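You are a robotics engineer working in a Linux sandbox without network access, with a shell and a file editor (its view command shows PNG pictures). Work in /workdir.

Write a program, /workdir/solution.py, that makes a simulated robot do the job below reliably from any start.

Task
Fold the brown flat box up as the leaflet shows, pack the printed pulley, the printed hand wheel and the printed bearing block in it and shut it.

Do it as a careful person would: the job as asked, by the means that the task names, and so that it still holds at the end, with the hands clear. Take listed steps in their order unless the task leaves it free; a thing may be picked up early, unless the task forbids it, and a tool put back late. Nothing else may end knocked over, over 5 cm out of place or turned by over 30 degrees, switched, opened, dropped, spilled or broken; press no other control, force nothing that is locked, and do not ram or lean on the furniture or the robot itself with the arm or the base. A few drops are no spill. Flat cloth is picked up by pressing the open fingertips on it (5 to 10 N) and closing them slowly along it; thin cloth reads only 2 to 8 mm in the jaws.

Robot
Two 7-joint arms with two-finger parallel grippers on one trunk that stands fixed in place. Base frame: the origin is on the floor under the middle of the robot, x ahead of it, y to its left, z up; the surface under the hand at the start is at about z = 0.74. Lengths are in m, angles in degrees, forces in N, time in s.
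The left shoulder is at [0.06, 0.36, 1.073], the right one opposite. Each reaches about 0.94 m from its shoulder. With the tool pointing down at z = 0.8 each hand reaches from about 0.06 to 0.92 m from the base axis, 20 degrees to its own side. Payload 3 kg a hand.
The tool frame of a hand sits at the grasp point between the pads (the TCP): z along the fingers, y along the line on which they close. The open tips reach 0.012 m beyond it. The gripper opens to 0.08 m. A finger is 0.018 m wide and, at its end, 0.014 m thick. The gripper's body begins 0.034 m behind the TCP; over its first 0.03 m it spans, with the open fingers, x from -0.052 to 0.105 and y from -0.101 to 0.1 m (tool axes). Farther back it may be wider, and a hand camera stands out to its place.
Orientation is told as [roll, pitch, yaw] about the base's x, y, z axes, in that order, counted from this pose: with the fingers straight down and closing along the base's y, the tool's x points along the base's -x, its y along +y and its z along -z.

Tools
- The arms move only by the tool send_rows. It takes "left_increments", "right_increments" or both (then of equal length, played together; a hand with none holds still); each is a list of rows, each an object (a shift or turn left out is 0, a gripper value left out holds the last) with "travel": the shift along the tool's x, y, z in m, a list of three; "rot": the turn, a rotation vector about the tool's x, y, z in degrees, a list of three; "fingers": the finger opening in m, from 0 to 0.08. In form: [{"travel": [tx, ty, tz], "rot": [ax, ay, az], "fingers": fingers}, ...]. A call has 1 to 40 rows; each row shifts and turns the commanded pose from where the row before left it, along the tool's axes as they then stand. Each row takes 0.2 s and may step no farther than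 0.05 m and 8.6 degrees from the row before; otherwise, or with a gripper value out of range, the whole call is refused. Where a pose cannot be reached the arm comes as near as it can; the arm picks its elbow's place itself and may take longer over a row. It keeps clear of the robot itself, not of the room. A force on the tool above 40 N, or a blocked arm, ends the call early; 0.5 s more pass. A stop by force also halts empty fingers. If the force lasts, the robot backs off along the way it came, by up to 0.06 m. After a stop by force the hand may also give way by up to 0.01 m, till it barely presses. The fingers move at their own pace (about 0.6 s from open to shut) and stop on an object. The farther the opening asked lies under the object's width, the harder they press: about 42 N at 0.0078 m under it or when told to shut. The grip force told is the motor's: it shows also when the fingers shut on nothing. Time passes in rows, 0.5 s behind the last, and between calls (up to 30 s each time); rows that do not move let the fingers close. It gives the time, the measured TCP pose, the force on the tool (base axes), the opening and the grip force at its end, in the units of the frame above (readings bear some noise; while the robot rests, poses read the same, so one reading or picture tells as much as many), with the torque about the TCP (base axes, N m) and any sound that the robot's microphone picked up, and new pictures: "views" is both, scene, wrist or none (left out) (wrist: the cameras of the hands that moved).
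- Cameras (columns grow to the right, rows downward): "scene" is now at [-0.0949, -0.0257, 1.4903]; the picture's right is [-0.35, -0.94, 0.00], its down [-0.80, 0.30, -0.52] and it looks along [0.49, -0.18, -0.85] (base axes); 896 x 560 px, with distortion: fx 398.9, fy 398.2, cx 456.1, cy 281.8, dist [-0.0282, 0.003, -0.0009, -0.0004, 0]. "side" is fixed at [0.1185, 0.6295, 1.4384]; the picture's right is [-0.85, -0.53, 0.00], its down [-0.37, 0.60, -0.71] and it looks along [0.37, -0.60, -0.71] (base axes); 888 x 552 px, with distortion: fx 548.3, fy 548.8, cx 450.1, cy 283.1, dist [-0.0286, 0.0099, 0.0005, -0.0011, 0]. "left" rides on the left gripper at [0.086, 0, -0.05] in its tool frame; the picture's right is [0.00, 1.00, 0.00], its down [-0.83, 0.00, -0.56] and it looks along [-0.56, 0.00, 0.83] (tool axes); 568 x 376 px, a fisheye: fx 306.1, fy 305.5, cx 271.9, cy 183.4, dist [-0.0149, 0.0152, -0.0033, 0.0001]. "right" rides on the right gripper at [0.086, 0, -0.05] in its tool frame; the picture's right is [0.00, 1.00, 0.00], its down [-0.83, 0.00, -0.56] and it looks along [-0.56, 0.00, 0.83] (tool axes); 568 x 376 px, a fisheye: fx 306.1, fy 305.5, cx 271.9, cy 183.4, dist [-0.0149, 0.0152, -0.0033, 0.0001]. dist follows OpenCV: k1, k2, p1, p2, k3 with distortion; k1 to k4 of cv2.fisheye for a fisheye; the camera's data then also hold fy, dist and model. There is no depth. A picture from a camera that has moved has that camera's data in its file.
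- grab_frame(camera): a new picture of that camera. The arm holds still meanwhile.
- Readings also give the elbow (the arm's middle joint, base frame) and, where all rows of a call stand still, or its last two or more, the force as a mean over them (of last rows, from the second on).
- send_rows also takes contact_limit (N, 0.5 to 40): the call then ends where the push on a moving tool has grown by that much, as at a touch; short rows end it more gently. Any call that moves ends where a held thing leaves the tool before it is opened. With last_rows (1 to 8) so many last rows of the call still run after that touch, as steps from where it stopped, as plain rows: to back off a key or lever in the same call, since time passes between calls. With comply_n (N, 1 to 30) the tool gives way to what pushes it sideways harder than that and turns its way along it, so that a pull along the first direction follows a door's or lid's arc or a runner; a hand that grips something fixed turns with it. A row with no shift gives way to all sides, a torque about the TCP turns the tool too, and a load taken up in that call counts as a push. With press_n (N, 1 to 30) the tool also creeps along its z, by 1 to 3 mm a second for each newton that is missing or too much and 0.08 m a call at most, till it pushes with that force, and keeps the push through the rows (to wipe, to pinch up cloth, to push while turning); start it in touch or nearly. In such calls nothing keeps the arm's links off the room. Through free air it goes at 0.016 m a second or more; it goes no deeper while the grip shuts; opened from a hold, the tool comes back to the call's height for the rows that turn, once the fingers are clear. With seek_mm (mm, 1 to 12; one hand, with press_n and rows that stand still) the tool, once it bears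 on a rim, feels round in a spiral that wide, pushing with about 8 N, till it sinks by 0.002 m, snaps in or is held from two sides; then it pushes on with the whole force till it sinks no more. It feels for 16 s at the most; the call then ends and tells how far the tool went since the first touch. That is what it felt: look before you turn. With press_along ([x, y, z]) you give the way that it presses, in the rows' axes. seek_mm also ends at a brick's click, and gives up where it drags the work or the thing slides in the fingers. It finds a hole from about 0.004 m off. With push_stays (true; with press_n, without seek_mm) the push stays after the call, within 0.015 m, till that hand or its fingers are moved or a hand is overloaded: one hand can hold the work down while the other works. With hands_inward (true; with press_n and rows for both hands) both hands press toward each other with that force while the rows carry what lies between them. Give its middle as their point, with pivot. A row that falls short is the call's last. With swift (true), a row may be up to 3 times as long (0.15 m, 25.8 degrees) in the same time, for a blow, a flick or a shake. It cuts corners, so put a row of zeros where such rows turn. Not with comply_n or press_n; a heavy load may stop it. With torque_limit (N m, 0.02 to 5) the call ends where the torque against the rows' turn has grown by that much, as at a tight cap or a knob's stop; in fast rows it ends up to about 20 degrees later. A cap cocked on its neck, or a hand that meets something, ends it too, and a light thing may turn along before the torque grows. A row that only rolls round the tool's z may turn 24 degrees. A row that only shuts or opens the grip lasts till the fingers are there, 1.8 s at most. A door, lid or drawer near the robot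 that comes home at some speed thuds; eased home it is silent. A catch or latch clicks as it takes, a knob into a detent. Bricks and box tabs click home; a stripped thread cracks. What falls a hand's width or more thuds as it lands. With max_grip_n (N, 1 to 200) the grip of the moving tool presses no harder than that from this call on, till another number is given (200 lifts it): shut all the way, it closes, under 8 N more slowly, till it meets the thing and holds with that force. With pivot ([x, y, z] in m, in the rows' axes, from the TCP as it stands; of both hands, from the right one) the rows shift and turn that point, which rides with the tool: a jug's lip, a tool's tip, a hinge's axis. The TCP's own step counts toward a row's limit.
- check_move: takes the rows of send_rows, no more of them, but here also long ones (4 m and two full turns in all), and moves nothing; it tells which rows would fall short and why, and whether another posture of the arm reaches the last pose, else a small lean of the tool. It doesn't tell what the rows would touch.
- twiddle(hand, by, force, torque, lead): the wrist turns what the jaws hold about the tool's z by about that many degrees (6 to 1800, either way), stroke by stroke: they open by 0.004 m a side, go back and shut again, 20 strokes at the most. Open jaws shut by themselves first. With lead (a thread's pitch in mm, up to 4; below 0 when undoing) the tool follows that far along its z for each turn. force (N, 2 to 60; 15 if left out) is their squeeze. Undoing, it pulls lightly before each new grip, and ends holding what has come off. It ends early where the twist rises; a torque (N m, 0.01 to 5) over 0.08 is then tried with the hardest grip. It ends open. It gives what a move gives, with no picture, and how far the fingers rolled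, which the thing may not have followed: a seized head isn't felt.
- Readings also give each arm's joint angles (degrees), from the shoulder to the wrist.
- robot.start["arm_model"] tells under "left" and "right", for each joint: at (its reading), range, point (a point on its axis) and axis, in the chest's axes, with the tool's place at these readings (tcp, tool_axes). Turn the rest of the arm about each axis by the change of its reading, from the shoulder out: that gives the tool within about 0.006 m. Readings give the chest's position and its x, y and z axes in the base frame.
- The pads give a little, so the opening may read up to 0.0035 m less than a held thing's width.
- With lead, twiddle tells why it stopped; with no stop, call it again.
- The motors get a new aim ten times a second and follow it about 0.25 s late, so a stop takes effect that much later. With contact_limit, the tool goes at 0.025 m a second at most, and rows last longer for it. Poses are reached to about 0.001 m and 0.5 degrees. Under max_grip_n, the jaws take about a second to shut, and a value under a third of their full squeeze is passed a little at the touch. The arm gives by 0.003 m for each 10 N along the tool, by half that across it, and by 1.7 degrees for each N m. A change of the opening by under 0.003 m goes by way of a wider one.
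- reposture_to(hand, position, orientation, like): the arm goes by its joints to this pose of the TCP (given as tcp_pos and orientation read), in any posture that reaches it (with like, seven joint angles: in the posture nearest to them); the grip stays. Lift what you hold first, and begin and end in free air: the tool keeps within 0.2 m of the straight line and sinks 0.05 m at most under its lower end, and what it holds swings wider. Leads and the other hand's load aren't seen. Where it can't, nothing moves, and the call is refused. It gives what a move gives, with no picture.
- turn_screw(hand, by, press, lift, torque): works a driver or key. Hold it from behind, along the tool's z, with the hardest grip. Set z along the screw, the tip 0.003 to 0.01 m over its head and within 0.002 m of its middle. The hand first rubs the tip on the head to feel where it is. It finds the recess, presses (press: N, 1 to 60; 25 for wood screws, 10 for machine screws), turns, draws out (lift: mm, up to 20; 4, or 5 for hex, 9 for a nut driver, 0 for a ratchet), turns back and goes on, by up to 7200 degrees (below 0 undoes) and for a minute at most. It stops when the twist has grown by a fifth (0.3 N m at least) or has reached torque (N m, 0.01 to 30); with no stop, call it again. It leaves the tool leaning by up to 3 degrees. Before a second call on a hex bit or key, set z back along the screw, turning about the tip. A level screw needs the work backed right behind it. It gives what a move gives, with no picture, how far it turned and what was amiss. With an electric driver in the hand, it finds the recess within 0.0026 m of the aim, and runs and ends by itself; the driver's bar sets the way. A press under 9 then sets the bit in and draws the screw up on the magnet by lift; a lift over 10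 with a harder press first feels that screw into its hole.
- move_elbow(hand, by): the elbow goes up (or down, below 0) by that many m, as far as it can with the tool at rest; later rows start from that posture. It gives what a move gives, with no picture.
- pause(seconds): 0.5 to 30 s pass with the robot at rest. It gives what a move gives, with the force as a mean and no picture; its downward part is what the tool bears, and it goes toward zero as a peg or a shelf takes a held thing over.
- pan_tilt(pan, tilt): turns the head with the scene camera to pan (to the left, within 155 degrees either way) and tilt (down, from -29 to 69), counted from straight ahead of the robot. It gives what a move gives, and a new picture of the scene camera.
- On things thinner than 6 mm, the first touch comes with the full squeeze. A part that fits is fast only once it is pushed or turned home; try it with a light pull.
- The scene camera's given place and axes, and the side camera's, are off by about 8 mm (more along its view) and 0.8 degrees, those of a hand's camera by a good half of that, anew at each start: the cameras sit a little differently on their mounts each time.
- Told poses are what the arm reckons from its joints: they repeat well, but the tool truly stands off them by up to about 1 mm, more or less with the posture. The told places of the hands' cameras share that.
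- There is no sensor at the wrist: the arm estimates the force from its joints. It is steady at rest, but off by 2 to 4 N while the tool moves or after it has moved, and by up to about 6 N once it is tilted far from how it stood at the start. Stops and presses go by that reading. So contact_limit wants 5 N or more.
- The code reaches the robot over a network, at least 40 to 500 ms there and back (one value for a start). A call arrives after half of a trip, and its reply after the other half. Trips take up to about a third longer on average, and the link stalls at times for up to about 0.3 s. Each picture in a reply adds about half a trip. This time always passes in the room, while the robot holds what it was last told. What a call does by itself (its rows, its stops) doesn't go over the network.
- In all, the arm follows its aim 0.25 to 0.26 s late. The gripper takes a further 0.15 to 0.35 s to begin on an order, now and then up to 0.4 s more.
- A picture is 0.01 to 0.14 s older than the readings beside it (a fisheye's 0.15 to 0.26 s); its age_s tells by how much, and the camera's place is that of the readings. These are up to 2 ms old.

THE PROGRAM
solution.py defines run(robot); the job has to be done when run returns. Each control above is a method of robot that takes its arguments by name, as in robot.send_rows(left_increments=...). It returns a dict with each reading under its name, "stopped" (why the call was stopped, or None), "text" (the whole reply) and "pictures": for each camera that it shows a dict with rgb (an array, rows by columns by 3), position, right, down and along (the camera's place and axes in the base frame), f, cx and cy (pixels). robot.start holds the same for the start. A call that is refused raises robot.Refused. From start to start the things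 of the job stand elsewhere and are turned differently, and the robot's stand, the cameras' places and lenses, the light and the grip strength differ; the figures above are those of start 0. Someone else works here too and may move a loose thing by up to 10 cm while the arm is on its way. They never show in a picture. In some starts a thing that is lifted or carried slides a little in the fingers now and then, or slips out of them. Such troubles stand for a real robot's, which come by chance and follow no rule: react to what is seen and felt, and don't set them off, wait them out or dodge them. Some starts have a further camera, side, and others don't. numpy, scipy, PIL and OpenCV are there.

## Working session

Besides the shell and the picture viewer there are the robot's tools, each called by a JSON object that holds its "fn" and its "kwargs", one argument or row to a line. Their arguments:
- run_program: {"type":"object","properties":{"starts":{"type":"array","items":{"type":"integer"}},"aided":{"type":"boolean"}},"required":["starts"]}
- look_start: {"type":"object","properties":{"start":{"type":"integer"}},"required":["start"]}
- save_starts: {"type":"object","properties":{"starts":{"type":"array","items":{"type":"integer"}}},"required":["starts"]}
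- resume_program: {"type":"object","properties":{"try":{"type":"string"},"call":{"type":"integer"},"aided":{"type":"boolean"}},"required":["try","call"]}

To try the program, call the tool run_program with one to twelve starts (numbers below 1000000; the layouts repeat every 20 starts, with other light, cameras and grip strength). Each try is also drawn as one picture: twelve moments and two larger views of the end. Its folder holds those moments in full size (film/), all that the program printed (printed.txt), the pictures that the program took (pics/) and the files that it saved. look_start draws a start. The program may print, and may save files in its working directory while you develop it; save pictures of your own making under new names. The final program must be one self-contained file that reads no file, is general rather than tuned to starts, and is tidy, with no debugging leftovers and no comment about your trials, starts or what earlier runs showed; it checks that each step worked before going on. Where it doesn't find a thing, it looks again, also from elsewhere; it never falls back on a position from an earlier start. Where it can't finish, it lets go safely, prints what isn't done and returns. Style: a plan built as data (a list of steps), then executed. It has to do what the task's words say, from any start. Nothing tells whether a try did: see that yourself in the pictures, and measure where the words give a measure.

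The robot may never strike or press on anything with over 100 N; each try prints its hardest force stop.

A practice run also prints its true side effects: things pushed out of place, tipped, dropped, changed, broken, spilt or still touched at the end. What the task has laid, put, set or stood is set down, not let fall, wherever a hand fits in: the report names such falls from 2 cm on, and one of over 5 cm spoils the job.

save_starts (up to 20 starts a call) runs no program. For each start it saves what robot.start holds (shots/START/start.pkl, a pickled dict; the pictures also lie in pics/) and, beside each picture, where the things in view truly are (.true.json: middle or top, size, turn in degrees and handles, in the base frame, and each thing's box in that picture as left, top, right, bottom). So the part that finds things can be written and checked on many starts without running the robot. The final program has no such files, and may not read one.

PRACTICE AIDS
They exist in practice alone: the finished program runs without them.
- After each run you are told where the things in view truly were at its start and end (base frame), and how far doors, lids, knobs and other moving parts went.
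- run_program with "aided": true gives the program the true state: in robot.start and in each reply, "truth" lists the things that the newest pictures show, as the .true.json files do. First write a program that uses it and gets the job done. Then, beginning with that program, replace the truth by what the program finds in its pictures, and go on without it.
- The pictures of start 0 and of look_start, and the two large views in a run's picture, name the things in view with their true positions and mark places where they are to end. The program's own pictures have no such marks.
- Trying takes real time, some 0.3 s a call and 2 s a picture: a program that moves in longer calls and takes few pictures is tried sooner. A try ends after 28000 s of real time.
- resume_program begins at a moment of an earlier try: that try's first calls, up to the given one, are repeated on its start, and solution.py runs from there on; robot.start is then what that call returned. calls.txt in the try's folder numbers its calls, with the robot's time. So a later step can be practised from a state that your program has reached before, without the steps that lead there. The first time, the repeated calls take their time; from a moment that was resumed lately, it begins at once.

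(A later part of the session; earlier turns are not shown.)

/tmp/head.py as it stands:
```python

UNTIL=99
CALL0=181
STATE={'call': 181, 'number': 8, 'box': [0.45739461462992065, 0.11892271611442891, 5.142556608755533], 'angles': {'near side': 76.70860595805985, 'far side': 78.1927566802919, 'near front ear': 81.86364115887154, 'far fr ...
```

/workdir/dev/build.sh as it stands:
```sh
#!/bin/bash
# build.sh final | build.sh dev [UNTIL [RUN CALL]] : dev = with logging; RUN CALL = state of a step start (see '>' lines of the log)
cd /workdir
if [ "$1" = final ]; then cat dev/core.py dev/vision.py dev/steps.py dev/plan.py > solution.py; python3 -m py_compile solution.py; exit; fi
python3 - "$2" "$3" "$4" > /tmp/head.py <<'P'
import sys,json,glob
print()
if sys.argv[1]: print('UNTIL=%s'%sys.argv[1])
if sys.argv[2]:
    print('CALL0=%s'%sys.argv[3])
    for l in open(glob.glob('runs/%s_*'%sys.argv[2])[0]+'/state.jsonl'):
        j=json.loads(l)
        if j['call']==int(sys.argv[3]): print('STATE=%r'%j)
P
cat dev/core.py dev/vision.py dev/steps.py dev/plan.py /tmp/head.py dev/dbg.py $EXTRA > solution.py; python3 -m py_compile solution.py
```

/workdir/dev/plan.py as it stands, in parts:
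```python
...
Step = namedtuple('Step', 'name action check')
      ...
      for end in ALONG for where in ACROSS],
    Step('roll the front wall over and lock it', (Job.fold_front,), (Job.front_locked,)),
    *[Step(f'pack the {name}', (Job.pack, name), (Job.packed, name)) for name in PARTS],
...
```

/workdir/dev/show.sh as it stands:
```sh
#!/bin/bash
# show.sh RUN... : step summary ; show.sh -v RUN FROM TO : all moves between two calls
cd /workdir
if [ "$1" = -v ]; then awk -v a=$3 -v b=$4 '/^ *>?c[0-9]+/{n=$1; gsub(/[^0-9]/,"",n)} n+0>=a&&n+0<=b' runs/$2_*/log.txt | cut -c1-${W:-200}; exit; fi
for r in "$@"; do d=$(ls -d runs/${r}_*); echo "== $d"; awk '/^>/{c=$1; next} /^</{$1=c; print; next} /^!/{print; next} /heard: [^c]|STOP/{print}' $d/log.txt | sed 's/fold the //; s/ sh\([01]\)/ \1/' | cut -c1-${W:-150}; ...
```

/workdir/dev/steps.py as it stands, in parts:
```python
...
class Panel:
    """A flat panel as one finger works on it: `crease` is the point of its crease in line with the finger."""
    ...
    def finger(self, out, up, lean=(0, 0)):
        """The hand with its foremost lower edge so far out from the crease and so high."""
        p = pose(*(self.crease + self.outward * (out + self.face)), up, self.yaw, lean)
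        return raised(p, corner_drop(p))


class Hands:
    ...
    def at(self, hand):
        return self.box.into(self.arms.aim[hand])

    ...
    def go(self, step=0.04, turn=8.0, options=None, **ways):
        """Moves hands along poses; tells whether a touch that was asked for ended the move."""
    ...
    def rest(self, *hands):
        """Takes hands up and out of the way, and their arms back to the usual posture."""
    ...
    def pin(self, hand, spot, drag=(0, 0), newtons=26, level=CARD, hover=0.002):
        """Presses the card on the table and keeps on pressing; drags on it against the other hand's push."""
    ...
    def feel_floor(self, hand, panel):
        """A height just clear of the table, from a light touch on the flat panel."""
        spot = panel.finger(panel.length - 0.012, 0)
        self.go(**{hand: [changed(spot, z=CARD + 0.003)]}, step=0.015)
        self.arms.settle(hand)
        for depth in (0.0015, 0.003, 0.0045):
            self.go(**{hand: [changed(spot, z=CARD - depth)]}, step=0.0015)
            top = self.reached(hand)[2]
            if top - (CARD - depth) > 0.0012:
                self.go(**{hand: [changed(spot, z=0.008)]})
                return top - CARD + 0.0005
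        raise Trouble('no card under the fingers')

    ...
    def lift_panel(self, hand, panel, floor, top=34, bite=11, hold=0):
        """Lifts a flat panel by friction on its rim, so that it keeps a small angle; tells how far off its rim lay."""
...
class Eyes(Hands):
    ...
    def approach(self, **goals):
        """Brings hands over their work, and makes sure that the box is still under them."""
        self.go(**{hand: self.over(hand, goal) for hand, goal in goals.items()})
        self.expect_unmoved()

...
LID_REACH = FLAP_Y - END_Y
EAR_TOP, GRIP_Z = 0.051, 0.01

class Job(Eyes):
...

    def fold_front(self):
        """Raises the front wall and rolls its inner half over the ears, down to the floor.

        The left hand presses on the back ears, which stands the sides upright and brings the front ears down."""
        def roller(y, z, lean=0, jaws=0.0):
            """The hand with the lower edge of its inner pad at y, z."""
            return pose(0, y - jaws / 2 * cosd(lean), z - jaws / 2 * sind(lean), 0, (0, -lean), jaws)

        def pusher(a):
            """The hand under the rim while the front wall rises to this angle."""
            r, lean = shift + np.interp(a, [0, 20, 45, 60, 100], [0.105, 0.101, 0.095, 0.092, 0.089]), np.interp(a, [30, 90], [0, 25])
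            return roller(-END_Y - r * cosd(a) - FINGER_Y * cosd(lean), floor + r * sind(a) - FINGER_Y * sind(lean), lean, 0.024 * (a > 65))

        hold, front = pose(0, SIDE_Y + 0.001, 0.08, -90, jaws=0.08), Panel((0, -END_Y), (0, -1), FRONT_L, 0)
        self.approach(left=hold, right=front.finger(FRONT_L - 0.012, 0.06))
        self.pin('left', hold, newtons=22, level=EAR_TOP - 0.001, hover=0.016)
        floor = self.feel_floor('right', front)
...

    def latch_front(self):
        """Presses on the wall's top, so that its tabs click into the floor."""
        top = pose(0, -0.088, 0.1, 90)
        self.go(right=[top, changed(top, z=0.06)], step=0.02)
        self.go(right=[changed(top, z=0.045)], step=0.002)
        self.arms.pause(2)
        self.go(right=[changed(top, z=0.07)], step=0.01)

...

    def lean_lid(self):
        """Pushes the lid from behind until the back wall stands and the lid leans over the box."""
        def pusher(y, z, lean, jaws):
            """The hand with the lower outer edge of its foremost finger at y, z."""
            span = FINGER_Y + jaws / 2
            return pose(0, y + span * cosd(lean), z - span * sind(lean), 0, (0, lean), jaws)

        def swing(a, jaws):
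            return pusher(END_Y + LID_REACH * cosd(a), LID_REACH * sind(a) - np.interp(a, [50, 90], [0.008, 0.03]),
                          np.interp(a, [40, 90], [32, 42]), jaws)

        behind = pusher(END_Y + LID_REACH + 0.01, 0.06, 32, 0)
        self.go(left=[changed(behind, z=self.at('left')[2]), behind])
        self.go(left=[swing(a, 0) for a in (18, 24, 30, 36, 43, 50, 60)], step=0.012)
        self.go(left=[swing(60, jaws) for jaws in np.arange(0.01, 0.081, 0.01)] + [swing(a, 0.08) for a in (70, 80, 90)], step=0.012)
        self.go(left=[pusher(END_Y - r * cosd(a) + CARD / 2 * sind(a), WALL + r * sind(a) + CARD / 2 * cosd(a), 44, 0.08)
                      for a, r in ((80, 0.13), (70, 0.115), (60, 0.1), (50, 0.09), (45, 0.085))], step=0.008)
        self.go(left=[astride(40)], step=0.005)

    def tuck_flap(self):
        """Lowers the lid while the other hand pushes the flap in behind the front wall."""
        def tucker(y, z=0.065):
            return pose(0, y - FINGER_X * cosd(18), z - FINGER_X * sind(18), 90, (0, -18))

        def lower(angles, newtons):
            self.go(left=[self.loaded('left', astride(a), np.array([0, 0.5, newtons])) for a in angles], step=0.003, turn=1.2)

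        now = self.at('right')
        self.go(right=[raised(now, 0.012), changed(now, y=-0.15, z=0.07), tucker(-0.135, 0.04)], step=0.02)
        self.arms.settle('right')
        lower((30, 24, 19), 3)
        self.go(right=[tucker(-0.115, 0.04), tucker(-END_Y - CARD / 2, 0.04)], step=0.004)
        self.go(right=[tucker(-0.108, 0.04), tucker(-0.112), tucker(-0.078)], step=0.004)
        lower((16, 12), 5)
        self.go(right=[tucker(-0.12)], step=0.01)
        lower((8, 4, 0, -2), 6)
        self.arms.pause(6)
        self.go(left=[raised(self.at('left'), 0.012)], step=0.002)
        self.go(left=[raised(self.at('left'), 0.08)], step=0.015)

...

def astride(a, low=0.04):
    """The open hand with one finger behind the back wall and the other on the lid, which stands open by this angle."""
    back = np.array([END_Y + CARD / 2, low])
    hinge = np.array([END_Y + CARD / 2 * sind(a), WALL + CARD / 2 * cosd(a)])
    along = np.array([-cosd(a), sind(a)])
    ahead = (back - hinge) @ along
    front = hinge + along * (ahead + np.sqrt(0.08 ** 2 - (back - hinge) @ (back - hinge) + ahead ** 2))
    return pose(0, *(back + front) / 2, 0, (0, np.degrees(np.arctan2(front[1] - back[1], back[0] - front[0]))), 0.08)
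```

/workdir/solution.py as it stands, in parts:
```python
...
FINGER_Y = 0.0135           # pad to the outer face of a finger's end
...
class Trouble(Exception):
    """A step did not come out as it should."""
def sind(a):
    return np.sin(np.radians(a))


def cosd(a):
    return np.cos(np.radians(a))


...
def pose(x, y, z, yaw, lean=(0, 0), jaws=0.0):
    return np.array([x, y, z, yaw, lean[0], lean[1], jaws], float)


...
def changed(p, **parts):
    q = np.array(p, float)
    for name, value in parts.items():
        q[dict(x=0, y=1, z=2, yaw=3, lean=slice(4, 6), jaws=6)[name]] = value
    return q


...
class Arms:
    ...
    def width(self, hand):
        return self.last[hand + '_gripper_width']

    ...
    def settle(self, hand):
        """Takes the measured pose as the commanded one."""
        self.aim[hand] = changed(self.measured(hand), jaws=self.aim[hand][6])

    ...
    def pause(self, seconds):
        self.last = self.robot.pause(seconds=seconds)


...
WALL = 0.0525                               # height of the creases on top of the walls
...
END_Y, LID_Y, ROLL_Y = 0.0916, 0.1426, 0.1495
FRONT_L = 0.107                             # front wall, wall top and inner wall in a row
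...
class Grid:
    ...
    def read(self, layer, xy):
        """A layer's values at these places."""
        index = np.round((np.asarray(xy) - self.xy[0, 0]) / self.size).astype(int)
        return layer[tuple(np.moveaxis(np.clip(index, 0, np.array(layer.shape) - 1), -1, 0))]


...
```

```bash
cd /workdir && dev/show.sh -v 043 15 48; cut -c1-180 runs/015_start2/log.txt | head -75
```

```text
>c15 t23 fold the near side up
  c16 t28 fold_side L[24.3 45.0 30.5] e[-0.7 0.0 0.5] F[-1 -0 1] R[-158.0 -49.1 99.9] e[-0.5 0.9 -0.1] F[-1 -1 1]  | box=[-1 -0 0] y0 t0
  c18 t28 pin L[25.8 44.3 10.4] e[0.8 -0.7 -0.5] F[-1 -1 3]  | 
  c19 t30 pin L[25.4 44.4 5.9] e[3.9 -3.4 8.4] F[3 -8 22]  | 
  c20 t31 pin L[25.3 44.4 5.8] e[4.4 -1.8 10.2] F[3 -2 27]  | 
  c21 t32 start_panel R[-157.6 -17.6 39.7] e[-0.1 0.4 -0.3] F[0 -2 0]  | 
  c22 t33 feel_floor R[-140.0 -17.9 5.4] e[-0.5 0.1 -0.6] F[-1 -1 -2]  | 
  c23 t34 feel_floor R[-139.3 -17.6 3.2] e[0.2 0.4 1.7] F[-1 -1 2]  | 
  c24 t35 feel_floor R[-139.7 -18.0 8.3] e[-0.2 -0.0 0.3] F[0 -2 -0]  | 
  c25 t36 feel_rim R[-156.5 -18.0 2.1] e[-0.0 0.0 -0.1] F[-1 0 -1]  | 
  c26 t37 feel_rim R[-155.9 -18.8 1.6] e[0.6 -0.8 0.9] F[-1 0 -1]  | 
  c27 t38 feel_rim R[-151.9 -17.7 1.4] e[-0.4 0.3 0.7] F[-3 -0 -1]  | 
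  c28 t39 feel_rim R[-151.5 -17.8 1.4] e[-2.0 0.2 0.7] F[-9 -1 0]  | 
  c29 t44 lift_panel R[-140.8 -19.1 31.3] e[-3.2 -2.0 -0.8] F[-10 -4 0]  | Ls=36
  c30 t45 lift_panel R[-158.5 -17.9 28.9] e[1.0 0.1 0.2] F[-0 -2 -0]  | Ls=12
  c31 t46 feel_rim R[-156.4 -18.5 2.4] e[0.1 -0.5 0.2] F[0 -3 -1]  | 
  c32 t47 feel_rim R[-156.2 -17.5 0.5] e[0.3 0.5 -0.2] F[0 -3 -1]  | 
  c33 t48 feel_rim R[-151.6 -17.6 1.0] e[-0.1 0.4 0.3] F[0 -3 -2]  | 
  c34 t49 feel_rim R[-150.0 -18.1 1.0] e[-0.5 -0.1 0.3] F[-2 -2 -1]  | 
  c35 t50 feel_rim R[-149.1 -17.7 0.7] e[-1.6 0.3 -0.0] F[-5 -4 -2]  | box=[-0 -1 0] y0 t0
  c36 t53 sweep_panel R[-120.3 -17.6 37.8] e[-2.1 0.1 0.9] F[-5 -4 4]  | Ls=67
  c38 t57 sweep_panel R[-159.1 -17.0 41.4] e[0.4 1.0 0.4] F[-1 -3 -1]  | Ls=35
  c39 t58 finish_panel R[-160.1 -66.0 10.2] e[-0.6 0.0 0.2] F[-0 -1 0]  | 
  c40 t62 sweep_panel R[-70.3 -64.4 33.7] e[-0.1 1.7 2.3] F[-2 3 4]  | Ls=129 box=[3 -1 0] y2 t0
  c42 t72 sweep_panel R[-159.3 -65.3 46.3] e[0.2 0.7 0.3] F[1 0 1]  | Ls=75
  c43 t76 rest L[232.9 305.5 221.0] e[1.1 -0.1 1.0] F[0 -0 0] R[-102.4 -421.1 219.5] e[-0.5 0.4 -0.5] F[1 -1 0]  | box=[0 0 0] y2 t0
  c46 t81 view R[3.9 -17.1 179.6] e[0.2 0.7 -0.4] F[1 -0 1] w79.6  | 
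c3 t8 over L[24.6 45.1 30.5] e[-0.4 0.1 0.5] F[0 -2 2] R[-158.2 -40.1 100.6] e[-0.2 -0.1 0.6] F[-2 -0 -0]  | box=[0 0 0] y0 t0
c5 t9 pin L[25.1 44.5 5.8] e[0.1 -0.5 6.6] F[-4 1 20]  | 
c6 t10 pin L[25.1 44.5 5.7] e[0.1 -0.5 8.3] F[-5 2 25]  | 
c9 t14 feel R[-129.4 -18.2 3.4] e[0.1 -0.2 1.9] F[-1 -0 2]  | 
c12 t17 low R[-154.7 -18.3 1.7] e[0.8 -0.3 0.6] F[-1 -0 1]  | 
c13 t19 bite R[-150.8 -18.2 1.2] e[-1.7 -0.2 0.1] F[-8 0 2]  | 
c14 t20 bite R[-150.5 -18.3 1.2] e[-3.1 -0.3 0.1] F[-12 -1 4]  | 
c15 t24 lift R[-126.7 -18.4 42.6] e[0.2 -0.4 0.4] F[-1 -1 1]  | Ls=17 box=[1 -0 0] y0 t0
c16 t25 off R[-159.2 -18.6 45.6] e[0.3 -0.6 0.6] F[-1 -0 0]  | 
c18 t27 low R[-155.0 -17.6 1.0] e[0.5 0.4 -0.1] F[-0 -2 2]  | 
c19 t29 bite R[-148.7 -17.7 1.2] e[0.5 0.3 0.1] F[-0 -2 2]  | 
c20 t30 bite R[-146.8 -17.4 1.5] e[-1.5 0.6 0.4] F[-5 -2 3]  | 
c21 t31 bite R[-146.0 -17.7 1.4] e[-2.6 0.3 0.3] F[-7 -3 4]  | 
c22 t32 bite R[-145.5 -17.8 1.4] e[-2.9 0.2 0.3] F[-9 -3 4]  | 
c23 t36 lift R[-124.1 -18.4 40.2] e[-2.0 -0.4 -2.0] F[-4 -0 -2]  | Ls=60 box=[2 -1 0] y0 t0
c24 t37 off R[-159.8 -18.5 45.1] e[-0.3 -0.5 0.1] F[-1 -1 -1]  | Ls=27
c26 t43 sweep R[-66.1 -65.7 30.5] e[0.0 0.3 4.3] F[-5 0 7]  | Lbe=-4 Lfe=-4 Ls=137 box=[3 -1 0] y1 t0
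c29 t54 back R[-125.1 -66.9 131.1] e[0.0 -0.9 0.4] F[-1 -2 1]  | Lbe=-1 Lfe=-1 Ls=81
c30 t58 rest L[-0.4 269.7 200.0] e[-0.4 -0.3 0.0] F[0 0 -0] R[1.2 -269.9 200.1] e[1.2 0.1 0.1] F[-0 -1 1]  | box=[2 -1 0] y1 t0
c32 t60 over L[-100.4 39.5 87.6] e[-0.2 -0.5 -0.6] F[1 -0 1] w35.0  | box=[0 0 0] y0 t0
c33 t62 down L[-91.0 39.7 28.7] e[-0.2 -0.3 0.5] F[-0 0 0] w35.0  | 
c34 t63 grip L[-90.7 39.8 28.5] e[0.1 -0.2 0.3] F[0 0 -0] w2.8  | box=[0 1 1] y0 t0
c35 t65 slide L[-90.7 39.9 28.4] e[0.1 -0.1 0.3] F[2 -2 2] w2.5  | box=[1 1 1] y0 t0
c36 t66 open L[-90.8 40.0 28.4] e[-0.0 -0.0 0.3] F[2 -2 2] w34.5  | 
c37 t68 up L[-100.7 40.2 130.5] e[-0.5 0.2 0.5] F[1 -2 -2] w34.5  | 
c40 t74 over R[-24.9 -44.7 30.7] e[0.1 0.3 0.7] F[0 1 -0] L[158.3 40.7 100.2] e[0.3 0.7 0.2] F[2 0 0]  | box=[0 0 1] y0 t0
c42 t76 pin R[-24.9 -45.0 6.0] e[0.1 -0.0 6.8] F[-2 -5 17]  | box=[0 0 0] y0 t0
c43 t76 pin R[-24.9 -45.0 5.9] e[0.1 -0.0 8.3] F[-3 -5 21]  | 
c46 t80 feel L[129.7 18.3 3.0] e[0.2 0.3 1.5] F[-0 1 5]  | 
c49 t83 low L[155.2 18.0 1.1] e[-0.3 0.0 0.4] F[1 1 2]  | 
c50 t85 bite L[149.5 18.0 1.1] e[0.3 0.0 0.4] F[4 -1 1]  | 
c51 t86 bite L[148.7 18.8 1.1] e[2.6 0.8 0.4] F[10 1 1]  | box=[-1 0 0] y0 t0
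c52 t87 bite L[148.5 19.0 1.2] e[3.2 1.0 0.5] F[10 0 1]  | box=[-1 0 0] y1 t0
c53 t91 lift L[124.6 17.9 41.7] e[-0.2 -0.1 -0.1] F[2 -1 -0]  | Rs=15
c54 t92 off L[159.3 18.1 45.3] e[-0.2 0.1 0.3] F[1 -1 -1]  | 
c56 t94 low L[155.9 17.3 1.2] e[0.4 -0.7 0.5] F[1 0 1]  | 
c57 t96 bite L[149.0 17.7 0.3] e[-0.2 -0.3 -0.4] F[1 -1 1]  | 
c58 t97 bite L[146.5 17.8 1.2] e[0.9 -0.2 0.5] F[3 -1 0]  | 
c59 t98 bite L[145.3 17.8 2.0] e[2.2 -0.2 1.3] F[8 -2 1]  | Rs=17 box=[-2 0 0] y1 t0
c60 t99 bite L[145.1 17.9 2.0] e[3.2 -0.1 1.3] F[8 0 2]  | 
c61 t103 lift L[122.6 17.6 41.1] e[1.2 -0.4 -0.7] F[5 1 -3]  | Rs=61 box=[-2 1 0] y1 t0
c62 t105 off L[159.7 16.9 44.8] e[0.2 -1.1 -0.2] F[0 -1 -1]  | Rs=27
c64 t111 sweep L[66.8 66.5 30.3] e[0.7 0.5 4.1] F[3 0 7]  | Rbe=-2 Rfe=-2 Rs=135 box=[-3 1 0] y2 t0
c67 t121 back L[124.2 66.0 131.7] e[-0.9 0.0 1.0] F[0 -1 1]  | Rs=80
c68 t125 rest R[0.0 -270.4 199.7] e[0.0 -0.4 -0.3] F[1 0 -0] L[0.3 270.5 200.3] e[0.3 0.5 0.3] F[0 0 0]  | 
```

```bash
cd /workdir
python3 - <<'P'
s=open('dev/steps.py').read()
a=s.index("    def fold_front(self):"); b=s.index("    def latch_front(self):")
new='''    def raise_front(self):
        hold, front = pose(-0.035, 0.048, 0.03, -90, (0, 12)), Panel((0, -END_Y), (0, -1), FRONT_L, 0)
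        self.approach(left=hold, right=front.finger(FRONT_L - 0.012, 0.06))
        self.pin('left', hold, (0, -3))
        floor = self.feel_floor('right', front)
        shift = self.lift_panel('right', front, floor, top=28, hold=3)
        self.go(right=[front.finger(FRONT_L + 0.005, 0.01), front.finger(FRONT_L + 0.005, floor + 0.0015)], step=0.015)
        self.arms.settle('right')
        self.go(right=[front.finger(FRONT_L + 0.004, floor), pusher(0, floor, shift)], step=0.0015)
        self.go(right=[pusher(a, floor, shift) for a in (5, 10, 15, 20, 25, 30, 40, 50, 60, 70, 80, 90)], step=0.005)
        self.arms.pause(4)
        self.go(right=[pusher(a, floor, shift) for a in (75, 60, 45, 35)] + [front.finger(FRONT_L + 0.005, 0.07)], step=0.015)

    def roll_front(self):
        """Rolls the front wall's inner half over the ears and down to the floor.

        The left palm presses on the back ears, which stands the sides upright and brings the front ears down."""
        hold, start = pose(0, 0.078, 0.08, -90), min(30, self.angles['front'] - 8)
        self.approach(left=hold, right=changed(pusher(start, jaws=0.024), y=-0.235))
        self.pin('left', hold, newtons=24, level=WALL - PALM, hover=0.016)
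        self.go(right=[pusher(a, jaws=0.024) for a in np.linspace(start, 100, 8)], step=0.006)
        for spot in ((-0.077, 0.074, 25, 0.024), (-0.0705, 0.067, 25, 0.024), (-0.072, 0.058, 25, 0.024), (-0.072, 0.049, 25, 0.024),
                     (-0.0625, 0.047, 25, 0.036), (-0.06, 0.038, 12, 0.036), (-0.0586, 0.026, 0, 0.036), (-0.067, 0.017, 0, 0.027),
                     (-0.0726, 0.012, 0, 0.022), (-0.0895, 0.012, 0, 0)):
            self.go(right=[roller(*spot)], step=0.004)
        self.rest('left')
        pinch = self.at('right')
        self.go(right=[pinch], options={'max_grip_n': 6})
        if not 0.007 < self.arms.width('right') < 0.012:
            raise Trouble('the front wall is not doubled between the jaws')
        self.go(right=[changed(pinch, z=0.002)], step=0.002)
        self.go(right=[pinch], step=0.004)
        self.go(right=[changed(pinch, jaws=0.05)], options={'max_grip_n': 200})
        self.go(right=[changed(pinch, z=0.1, jaws=0.05)], step=0.02)
        self.latch_front()

'''
s=s[:a]+new+s[b:]
s=s.replace("EAR_TOP, GRIP_Z = 0.051, 0.01","PALM, GRIP_Z = 0.046, 0.01")
s=s.replace('''def astride(a, low=0.04):''','''def roller(y, z, lean=0, jaws=0.0):
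    """The hand at the front wall, with the lower edge of its inner pad at y, z."""
    return pose(0, y - jaws / 2 * cosd(lean), z - jaws / 2 * sind(lean), 0, (0, -lean), jaws)


def pusher(a, floor=0.0, shift=0.0, jaws=0.0):
    """The hand under the front wall's rim while the wall rises to this angle."""
    r, lean = shift + np.interp(a, [0, 20, 45, 60, 100], [0.105, 0.101, 0.095, 0.092, 0.089]), np.interp(a, [30, 90], [0, 25])
    return roller(-END_Y - r * cosd(a) - FINGER_Y * cosd(lean), floor + r * sind(a) - FINGER_Y * sind(lean), lean, jaws)


def astride(a, low=0.04):''')
a=s.index("    def lean_lid(self):"); b=s.index("    def tuck_flap(self):")
s=s[:a]+s[a:b].replace('pusher(','leaner(')+s[b:]
open('dev/steps.py','w').write(s)
p=open('dev/plan.py').read()
p=p.replace("""    Step('roll the front wall over and lock it', (Job.fold_front,), (Job.front_locked,)),""","""    Step('raise the front wall', (Job.raise_front,), (Job.stands, 'front', 25)),
    Step('roll the front wall over and lock it', (Job.roll_front,), (Job.front_locked,)),""")
open('dev/plan.py','w').write(p)
P
grep -n "hold, front\|hold = pose\|H_F\|-0.035" runs/044_start2/solution.py | head; cat dev/dry.py dev/t_all.py
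```

```text
839:        hold = pose(-sx * 0.025, -s * 0.045, 0.03, 0, (-sx * 12, -s * 18))
851:        hold = pose(0, -0.17, 0.03, 90, jaws=0.07) if hand == 'left' else pose(0.055, 0.295, 0.03, -90, (15, 12))
885:        hold, front = pose(-0.035, 0.048, 0.03, -90, (12, 8)), Panel((0, -END_Y), (0, -1), FRONT_L, 0)
1026:        hold = pose(0.025, 0.207, 0.03, 90, (0, -5))
1052:        hold = pose(0, -0.081, WALL + 0.003, 90, (0, -35))
"""dry-run helpers: exec this file. job(x,y,yaw,start) -> (fake, job) with touch and vision stubbed"""
import sys,os; sys.path.insert(0,'/workdir/dev'); os.chdir('/tmp')
from fake import Fake
exec(''.join(open('/workdir/dev/'+f).read() for f in('core.py','vision.py','steps.py','plan.py')))
class DryJob(Job):
    def pin(s,hand,spot,drag=(0,0),newtons=26,level=CARD,hover=0): s.go(**{hand:[changed(spot,z=level+.5*corner_drop(spot))]})
    def feel_floor(s,hand,panel): s.go(**{hand:[panel.finger(panel.length-.012,.003)]}); return .0005
    def feel_rim(s,hand,panel,floor): s.go(**{hand:[panel.finger(panel.length+.005,.01),panel.finger(panel.length,floor)]}); return panel.length
    def bears(s,*a): return True
    def picture(s,camera): return None
    def expect_unmoved(s): pass
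    def grip_card(s,hand,grip): s.go(**{hand:[grip]})
    def go(s,step=.04,turn=8.,options=None,**w):
        r=Job.go(s,max(step,.015),max(turn,5),options,**w)
        if TRACE: f=s.robot; mc=f.minc; print('%-16s'%(sys._getframe(1).f_code.co_name+':%d'%sys._getframe(1).f_lineno),f.summary(),mc[1:3],*[h[0]+str(s.arms.joints(h).round().astype(int)) for h in w])
        return r
TRACE=False
def job(x,y,yaw=0,n=2,leaflet=False):
    f=Fake(n)
    if not leaflet: f.things.pop('box leaflet',None)
    j=DryJob(f); j.box=Frame(x,y,yaw); j.angles={'flap':64}
    for h in HANDS: j.arms.reposture(h,REST[h],POSTURE[h]); j.arms.aim[h]=REST[h].copy(); f.f[h]=0
    f.reset(); return f,j
def test(x,y,cmds,yaw=0,n=2,leaflet=False):
    o=[]
    for c in cmds:
        f,j=job(x,y,yaw,n,leaflet); j.angles={'near side':81,'far side':81}
        if 'shut' in c: j.angles['flap']=64
        if 'side' in c: j.angles={}
        if 'front()' in c: w=j.arms.width; j.arms.width=lambda h:.009 if abs(j.at(h)[2]-.012)<1e-4 else w(h)
        exec(c,globals(),{'j':j}); j.rest(*HANDS); o.append(f.summary())
    return '|'.join(o)
exec(open('/workdir/dev/dry.py').read())
from shots import *
def short(f):
    o=''
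    if f.minc[0]<.012: o+=' c%.0f'%(f.minc[0]*1000)
    if f.minf<.012: o+=' f%.0f'%(f.minf*1000)
    if f.short>.0015: o+=' s%.0f'%(f.short*1000)
    if f.lim<3: o+=' j%.0f'%f.lim
    if f.leaf<.015: o+=' L%.0f'%(f.leaf*1000)
    f.reset(); return o
for n in eval(sys.argv[1]):
    T=things(n); s=start(n); b=T['brown flat box']; f=Fake(n); j=DryJob(f); M={'scene':np.zeros(6)}
    p=Picture('scene',s['pictures']['scene'],M,(.5,.1))
    bx=fit_box([p],search_box(p,{}),{}, {},True,(.03,.02,.012,.006,.003))[0]
    j.table=Table(p,bx,{}); j.box=Frame(*b['centre'][:2],b['yaw']); out=[]
    if 'box leaflet' not in T: pass
    def do(name,fn,at=None):
        fn(); j.rest(*HANDS); o=short(f)
        if at is not None: j.view(j.box.point((0,at))); j.rest('right'); v=short(f); o+=(' view:'+v if v else '')
        if o: out.append(name+':'+o)
    def survey():
        j.rest(*HANDS); [j.view(j.box.point((0,.04)),y) for y in (180,90,0)]
    do('survey',survey); do('near',lambda:j.fold_side('near'),0); j.angles['near side']=81
    do('slide',lambda:j.slide('walls'),0); P=[j.box.xy.round(2)]
    do('far',lambda:j.fold_side('far')); j.angles['far side']=81
    for e in ALONG:
        for w in ACROSS: do(w+e,lambda:j.fold_ear(w,e),.12*ALONG[e])
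    W=j.arms.width; j.arms.width=lambda h:.009
    do('front',j.fold_front); j.angles['near side']=89
    for k,part in PARTS.items():
        j.arms.width=lambda h:part.width; pl=j.table.parts[k]; find_part_=find_part; find_part=lambda *a:pl
        do(k,lambda:j.pack(k)); find_part=find_part_; j.table.parts[k]=Frame(*j.box.point(part.place),0)
    j.arms.width=W
    do('slide2',lambda:j.slide('wings')); P.append(j.box.xy.round(2)); j.table.parts={}
    do('fwing',j.fold_far_wing,.22); do('nwing',j.fold_near_wing,.22)
    do('slide3',lambda:j.slide('lid')); P.append(j.box.xy.round(2))
    do('flap',j.fold_flap,.34); j.angles['flap']=64; do('shut',j.shut)
    print(n,*P,' | '.join(out),flush=True)
```

```bash
cd /workdir && sed -i "s/hold, front = pose(-0.035, 0.048, 0.03, -90, (0, 12))/hold, front = pose(-0.035, 0.048, 0.03, -90, (12, 8))/" dev/steps.py && sed -i "s/do('front',j.fold_front);/do('raise',j.raise_front,-.12); j.angles['front']=42; do('roll',j.roll_front);/" dev/t_all.py && sed -i "s/^if sys.argv\[1\]: print('UNTIL=%s'%sys.argv\[1\])/&\nimport os\nif os.environ.get('TRIES'): print('ATTEMPTS=%s'%os.environ['TRIES'])/" dev/build.sh && python3 dev/t_all.py "[2,0,8]" && TRIES=1 dev/build.sh dev 10 044 181 && grep -n "^ATTEMPTS\|^UNTIL" solution.py
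```

```text
2 [0.46 0.12] [ 0.47 -0.07] [ 0.47 -0.01] fwing: f10
0 [0.4  0.15] [ 0.42 -0.07] [ 0.47 -0.07] fwing: f6
8 [0.42 0.23] [ 0.43 -0.07] [ 0.47 -0.01] far: L12 | fwing: L15
1151:ATTEMPTS = 4
1177:UNTIL=10
1178:ATTEMPTS=1
```

{"fn": "resume_program", "kwargs": {
  "try": "044_start2",
  "call": 181,
  "aided": true
}}

```text
start 2: the program ran to its end; ended at 367 s after 20 calls; force stops 1, the hardest at 40 N; side effects: none; picture: runs/046_start2/film.png
truly, at the start (base frame, m): brown flat box middle [0.466, 0.125, 0.741], turned 25.0 degrees; printed pulley middle [0.415, -0.152, 0.75], turned 15.0 degrees; brown flat box inside top [0.465, 0.127, 0.743], turned 25.0 degrees; printed hand wheel middle [0.559, -0.13, 0.75], turned 149.0 degrees; printed bearing block middle [0.698, -0.115, 0.75], turned -3.0 degrees; brown flat box right side middle [0.568, 0.172, 0.741], turned to -0.0 degrees (shut 90.0, open 0.0); brown flat box right back ear middle [0.519, 0.278, 0.741], turned to 0.0 degrees (shut 90.0, open 0.0); brown flat box back wall middle [0.417, 0.232, 0.741], turned to -0.0 degrees (shut 90.0, open 0.0); brown flat box right front ear middle [0.616, 0.065, 0.741], turned to -0.0 degrees (shut 90.0, open 0.0); brown flat box front wall middle [0.514, 0.018, 0.741], turned to -0.0 degrees (shut 90.0, open 0.0); cloth tray middle [0.6, -0.36, 0.76], turned -90.0 degrees; brown flat box right lid wing middle [0.462, 0.379, 0.741], turned to 0.0 degrees (shut 90.0, open 0.0); brown flat box wall top middle [0.526, -0.008, 0.741], turned to -0.0 degrees (shut 90.0, open 0.0); brown flat box left side middle [0.364, 0.078, 0.741], turned to 0.0 degrees (shut 90.0, open 0.0); brown flat box lid middle [0.37, 0.334,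 0.741], turned to -0.0 degrees (shut 90.0, open 0.0); brown flat box left back ear middle [0.315, 0.185, 0.741], turned to 0.0 degrees (shut 90.0, open 0.0)
truly, at the end (base frame, m): brown flat box middle [0.457, 0.119, 0.741], turned 5.0 degrees; printed pulley middle [0.415, -0.152, 0.75], turned 15.0 degrees; brown flat box inside top [0.457, 0.12, 0.743], turned 5.0 degrees; printed hand wheel middle [0.559, -0.13, 0.75], turned 149.0 degrees; printed bearing block middle [0.698, -0.115, 0.75], turned -3.0 degrees; cloth tray middle [0.6, -0.36, 0.76], turned -90.0 degrees; brown flat box lid flap middle [0.426, 0.454, 0.742], turned to 0.2 degrees (shut 90.0, open 0.0); brown flat box right lid wing middle [0.537, 0.359, 0.742], turned to 0.2 degrees (shut 90.0, open 0.0); brown flat box lid middle [0.436, 0.347, 0.742], turned to -0.1 degrees (shut 90.0, open 0.0); brown flat box inner wall middle [0.472, -0.055, 0.742], turned to 0.3 degrees (shut 90.0, open 0.0); brown flat box right back ear middle [0.513, 0.213, 0.773], turned to 88.7 degrees (shut 90.0, open 0.0); brown flat box left lid wing middle [0.334, 0.341, 0.742], turned to 0.0 degrees (shut 90.0, open 0.0); brown flat box wall top middle [0.47, -0.027, 0.742], turned to -0.4 degrees (shut 90.0, open 0.0); brown flat box back wall middle [0.446, 0.235, 0.742], turned to 0.0 degrees (shut 90.0, open 0.0); brown flat box front wall middle [0.467, 0.002, 0.742], turned to 0.1 degrees (shut 90.0, open 0.0); brown flat box right front ear middle [0.528, 0.035, 0.773], turned to 88.0 degrees (shut 90.0, open 0.0)
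truly, parts that move: brown flat box right side turns from 90 (shut) to 0 (open) degrees: -0 at the start, -0 to 76.9 on the way, 76.9 at the end; brown flat box right back ear turns from 90 (shut) to 0 (open) degrees: 0 at the start, 0 to 88.7 on the way, 88.7 at the end; brown flat box back wall turns from 90 (shut) to 0 (open) degrees: -0 at the start, -0 to 0.2 on the way, 0 at the end; brown flat box right front ear turns from 90 (shut) to 0 (open) degrees: -0 at the start, -0 to 88 on the way, 88 at the end; brown flat box front wall turns from 90 (shut) to 0 (open) degrees: -0 at the start, -0 to 0.1 on the way, 0.1 at the end; brown flat box right lid wing turns from 90 (shut) to 0 (open) degrees: 0 at the start, 0 to 0.2 on the way, 0.2 at the end; brown flat box wall top turns from 90 (shut) to 0 (open) degrees: -0 at the start, -0.4 to -0 on the way, -0.4 at the end; brown flat box left side turns from 90 (shut) to 0 (open) degrees: 0 at the start, 0 to 75.7 on the way, 75.7 at the end
raise the front wall: a move was cut short: stopped in row 2 (right hand): the force on the tool passed its limit at 40 N (the readings are from after the stop); the commanded pose is now the measured one
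Not done: raise the front wall; roll the front wall over and lock it
```

```bash
cd /workdir; dev/show.sh -v 046 181 300 | grep -v "feel_"
```

```text
>c182 t337 raise the front wall
  c183 t341 raise_front L[-34.3 48.4 28.1] e[0.7 0.4 -1.9] F[2 -0 1] R[-0.7 -199.9 60.1] e[-0.7 0.2 0.1] F[-1 -1 -0]  | Lbe=88 Lfe=88 Ls=76 Rbe=89 Rfe=88 Rs=77 box=[-1 0 0] y-0 t0
  c185 t342 pin L[-34.8 48.3 9.8] e[0.2 0.3 0.8] F[-0 -1 1]  | 
  c186 t343 pin L[-34.9 48.0 4.5] e[2.9 -1.1 7.3] F[2 -2 18]  | box=[-0 0 0] y-0 t0
  c187 t344 pin L[-34.8 48.0 4.3] e[3.4 -0.5 9.9] F[-0 1 25]  | 
! raise the front wall: a move was cut short: stopped in row 2 (right hand): the force on the tool passed its limit at 40 N (the readings are from after the stop); the commanded pose is now the measur
  c193 t352 let_go L[-34.7 48.3 133.9] e[-0.6 0.3 -2.0] F[0 -1 0] R[0.8 -217.1 129.5] e[0.5 -0.1 -0.8] F[-0 1 -1]  | 
  c194 t355 rest L[126.2 371.6 217.2] e[-0.2 0.3 -2.8] F[1 -1 -1] R[55.0 -425.0 219.4] e[0.4 0.5 -0.6] F[-0 0 -0]  | 
  c197 t360 view R[26.5 -119.2 178.8] e[-0.2 0.6 -1.2] F[1 -1 -0] w79.8  | 
  c200 t365 rest R[55.2 -424.5 219.4] e[0.5 1.0 -0.6] F[-0 -1 1]  | 
< FAIL raise the front wall sh0.82 (0.458 0.119 5) err[-1 -0] -0.2 Lfe=82/88 fw=0/0
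  c201 t367 let_go L[126.1 370.8 230.0] e[-0.4 0.1 0.4] F[-1 0 -1] R[55.3 -425.9 229.0] e[0.5 -1.0 -0.4] F[-2 -0 2]  | box=[-1 -0 0] y-0 t0
! Not done: raise the front wall; roll the front wall over and lock it
```

```bash
cd /workdir && dev/show.sh -v 046 186 193; grep -A14 -E "^-- (189|190|191|192) " runs/046_start2/text.txt | grep -E "^--|right_tcp|right_orient|right_ft_f|stopped" ; grep -h feel_rim runs/04[3456]_*/log.txt | awk '{print $4,$5,$6,$7,$8,$9}' | tr -d '[]eLR' | awk '{print $3, $6}' | sort -n | head -30 | tr '\n' ';'
```

```text
  c186 t343 pin L[-34.9 48.0 4.5] e[2.9 -1.1 7.3] F[2 -2 18]  | box=[-0 0 0] y-0 t0
  c187 t344 pin L[-34.8 48.0 4.3] e[3.4 -0.5 9.9] F[-0 1 25]  | 
  c188 t345 feel_floor R[-1.3 -199.7 6.2] e[-1.3 0.4 0.2] F[-0 -1 -0]  | 
  c189 t347 feel_floor R[-0.8 -199.7 3.1] e[-0.8 0.4 1.6] F[-3 -0 5]  | 
  c190 t347 feel_floor R[0.1 -200.9 7.2] e[0.1 -0.8 -0.8] F[0 -1 -1]  | 
  c191 t349 feel_rim R[0.1 -217.6 2.5] e[0.1 -0.5 0.4] F[1 -1 -0]  | box=[-0 -1 0] y-0 t0
  c192 t350 feel_rim R[0.3 -216.9 0.3] e[0.0 0.0 0.0] F[1 0 -0] STOP stopped in row 2 (right hand): the force on the tool passed its limit at 40 N (the readings are from after the stop); the commande 
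! raise the front wall: a move was cut short: stopped in row 2 (right hand): the force on the tool passed its limit at 40 N (the readings are from after the stop); the commanded pose is now the measur
  c193 t352 let_go L[-34.7 48.3 133.9] e[-0.6 0.3 -2.0] F[0 -1 0] R[0.8 -217.1 129.5] e[0.5 -0.1 -0.8] F[-0 1 -1]  | 
-- 189 send_rows 
right_tcp_pos: [0.4745, -0.0801, 0.7551]
right_orientation: [0.1, -0.1, 5.1]
right_ft_force: [-2.9, -0.6, 4.6]
--
-- 190 send_rows 
right_tcp_pos: [0.4755, -0.0812, 0.7592]
right_orientation: [0.1, -0.1, 5.0]
right_ft_force: [0.2, -1.4, -1.1]
--
-- 191 send_rows 
right_tcp_pos: [0.477, -0.0978, 0.7545]
right_orientation: [0.1, -0.2, 5.0]
right_ft_force: [0.9, -0.5, -0.2]
--
-- 192 send_rows 
right_tcp_pos: [0.4771, -0.0971, 0.7523]
right_orientation: [0.0, -0.2, 5.0]
right_ft_force: [0.9, 0.1, -0.3]
0.1 -0.5;0.2 -0.3;0.3 -0.2;0.3 -0.2;0.3 -0.2;0.3 -0.3;0.3 -0.4;0.3 0.0;0.3 0.0;0.3 1.4;0.4 -0.1;0.4 -0.1;0.4 -0.3;0.4 -0.3;0.4 -0.3;0.5 -0.1;0.5 -0.2;0.5 -0.2;0.5 0.0;0.5 0.1;0.6 -0.1;0.6 -0.1;0.6 0.1;0.7 -0.0;0.7 0.0;0.7 0.1;0.7 0.2;0.8 0.1;0.8 0.3;0.9 0.2;
```

```bash
cd /workdir && sed -i "s/return top - CARD + 0.0005/return top - CARD + 0.0009/" dev/steps.py && TRIES=2 dev/build.sh dev 10 044 181
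```

```text
(no output)
```

{"fn": "resume_program", "kwargs": {
  "try": "044_start2",
  "call": 181,
  "aided": true
}}

```text
start 2: the program ran to its end; ended at 473 s after 70 calls; force stops 2, the hardest at 47 N; side effects: none; picture: runs/047_start2/film.png
truly, at the start (base frame, m): brown flat box middle [0.466, 0.125, 0.741], turned 25.0 degrees; printed pulley middle [0.415, -0.152, 0.75], turned 15.0 degrees; brown flat box inside top [0.465, 0.127, 0.743], turned 25.0 degrees; printed hand wheel middle [0.559, -0.13, 0.75], turned 149.0 degrees; printed bearing block middle [0.698, -0.115, 0.75], turned -3.0 degrees; brown flat box right side middle [0.568, 0.172, 0.741], turned to -0.0 degrees (shut 90.0, open 0.0); brown flat box right back ear middle [0.519, 0.278, 0.741], turned to 0.0 degrees (shut 90.0, open 0.0); brown flat box back wall middle [0.417, 0.232, 0.741], turned to -0.0 degrees (shut 90.0, open 0.0); brown flat box right front ear middle [0.616, 0.065, 0.741], turned to -0.0 degrees (shut 90.0, open 0.0); brown flat box front wall middle [0.514, 0.018, 0.741], turned to -0.0 degrees (shut 90.0, open 0.0); cloth tray middle [0.6, -0.36, 0.76], turned -90.0 degrees; brown flat box right lid wing middle [0.462, 0.379, 0.741], turned to 0.0 degrees (shut 90.0, open 0.0); brown flat box wall top middle [0.526, -0.008, 0.741], turned to -0.0 degrees (shut 90.0, open 0.0); brown flat box left side middle [0.364, 0.078, 0.741], turned to 0.0 degrees (shut 90.0, open 0.0); brown flat box lid middle [0.37, 0.334, 0.741], turned to -0.0 degrees (shut 90.0, open 0.0); brown flat box left back ear middle [0.315, 0.185, 0.741], turned to 0.0 degrees (shut 90.0, open 0.0)
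truly, at the end (base frame, m): brown flat box middle [0.447, 0.242, 0.741], turned 5.0 degrees; printed pulley middle [0.415, -0.152, 0.75], turned 15.0 degrees; brown flat box inside top [0.447, 0.243, 0.743], turned 5.0 degrees; printed hand wheel middle [0.559, -0.13, 0.75], turned 149.0 degrees; printed bearing block middle [0.698, -0.115, 0.75], turned -3.0 degrees; brown flat box right lid wing middle [0.527, 0.483, 0.742], turned to 0.2 degrees (shut 90.0, open 0.0); cloth tray middle [0.6, -0.36, 0.76], turned -90.0 degrees; brown flat box right back ear middle [0.503, 0.338, 0.773], turned to 85.9 degrees (shut 90.0, open 0.0); brown flat box lid middle [0.426, 0.47, 0.742], turned to -0.1 degrees (shut 90.0, open 0.0); brown flat box lid flap middle [0.416, 0.577, 0.742], turned to 0.2 degrees (shut 90.0, open 0.0); brown flat box back wall middle [0.436, 0.359, 0.742], turned to 0.0 degrees (shut 90.0, open 0.0); brown flat box left back ear middle [0.373, 0.327, 0.773], turned to 83.7 degrees (shut 90.0, open 0.0); brown flat box right side middle [0.539, 0.25, 0.767], turned to 76.9 degrees (shut 90.0, open 0.0); brown flat box left lid wing middle [0.324, 0.464, 0.742], turned to 0.0 degrees (shut 90.0, open 0.0); brown flat box left side middle [0.354, 0.233, 0.766], turned to 75.8 degrees (shut 90.0, open 0.0); brown flat box right front ear middle [0.518, 0.159, 0.773], turned to 88.2 degrees (shut 90.0, open 0.0)
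truly, parts that move: brown flat box right side turns from 90 (shut) to 0 (open) degrees: -0 at the start, -0 to 79.5 on the way, 76.9 at the end; brown flat box right back ear turns from 90 (shut) to 0 (open) degrees: 0 at the start, 0 to 89.5 on the way, 85.9 at the end; brown flat box back wall turns from 90 (shut) to 0 (open) degrees: -0 at the start, -0 to 0.3 on the way, 0 at the end; brown flat box right front ear turns from 90 (shut) to 0 (open) degrees: -0 at the start, -0 to 104.8 on the way, 88.2 at the end; brown flat box front wall turns from 90 (shut) to 0 (open) degrees: -0 at the start, -0 to 89.4 on the way, 49.2 at the end; brown flat box right lid wing turns from 90 (shut) to 0 (open) degrees: 0 at the start, 0 to 0.2 on the way, 0.2 at the end; brown flat box wall top turns from 90 (shut) to 0 (open) degrees: -0 at the start, -0.9 to 60.2 on the way, 31.4 at the end; brown flat box left side turns from 90 (shut) to 0 (open) degrees: 0 at the start, 0 to 79.5 on the way, 75.8 at the end
roll the front wall over and lock it: a move was cut short: stopped in row 3 (right hand): the force on the tool passed its limit at 44 N (the readings are from after the stop); the commanded pose is now the measured one
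roll the front wall over and lock it: a move was cut short: stopped in row 2 (right hand): the force on the tool passed its limit at 47 N (the readings are from after the stop); the commanded pose is now the measured one
Not done: roll the front wall over and lock it
```

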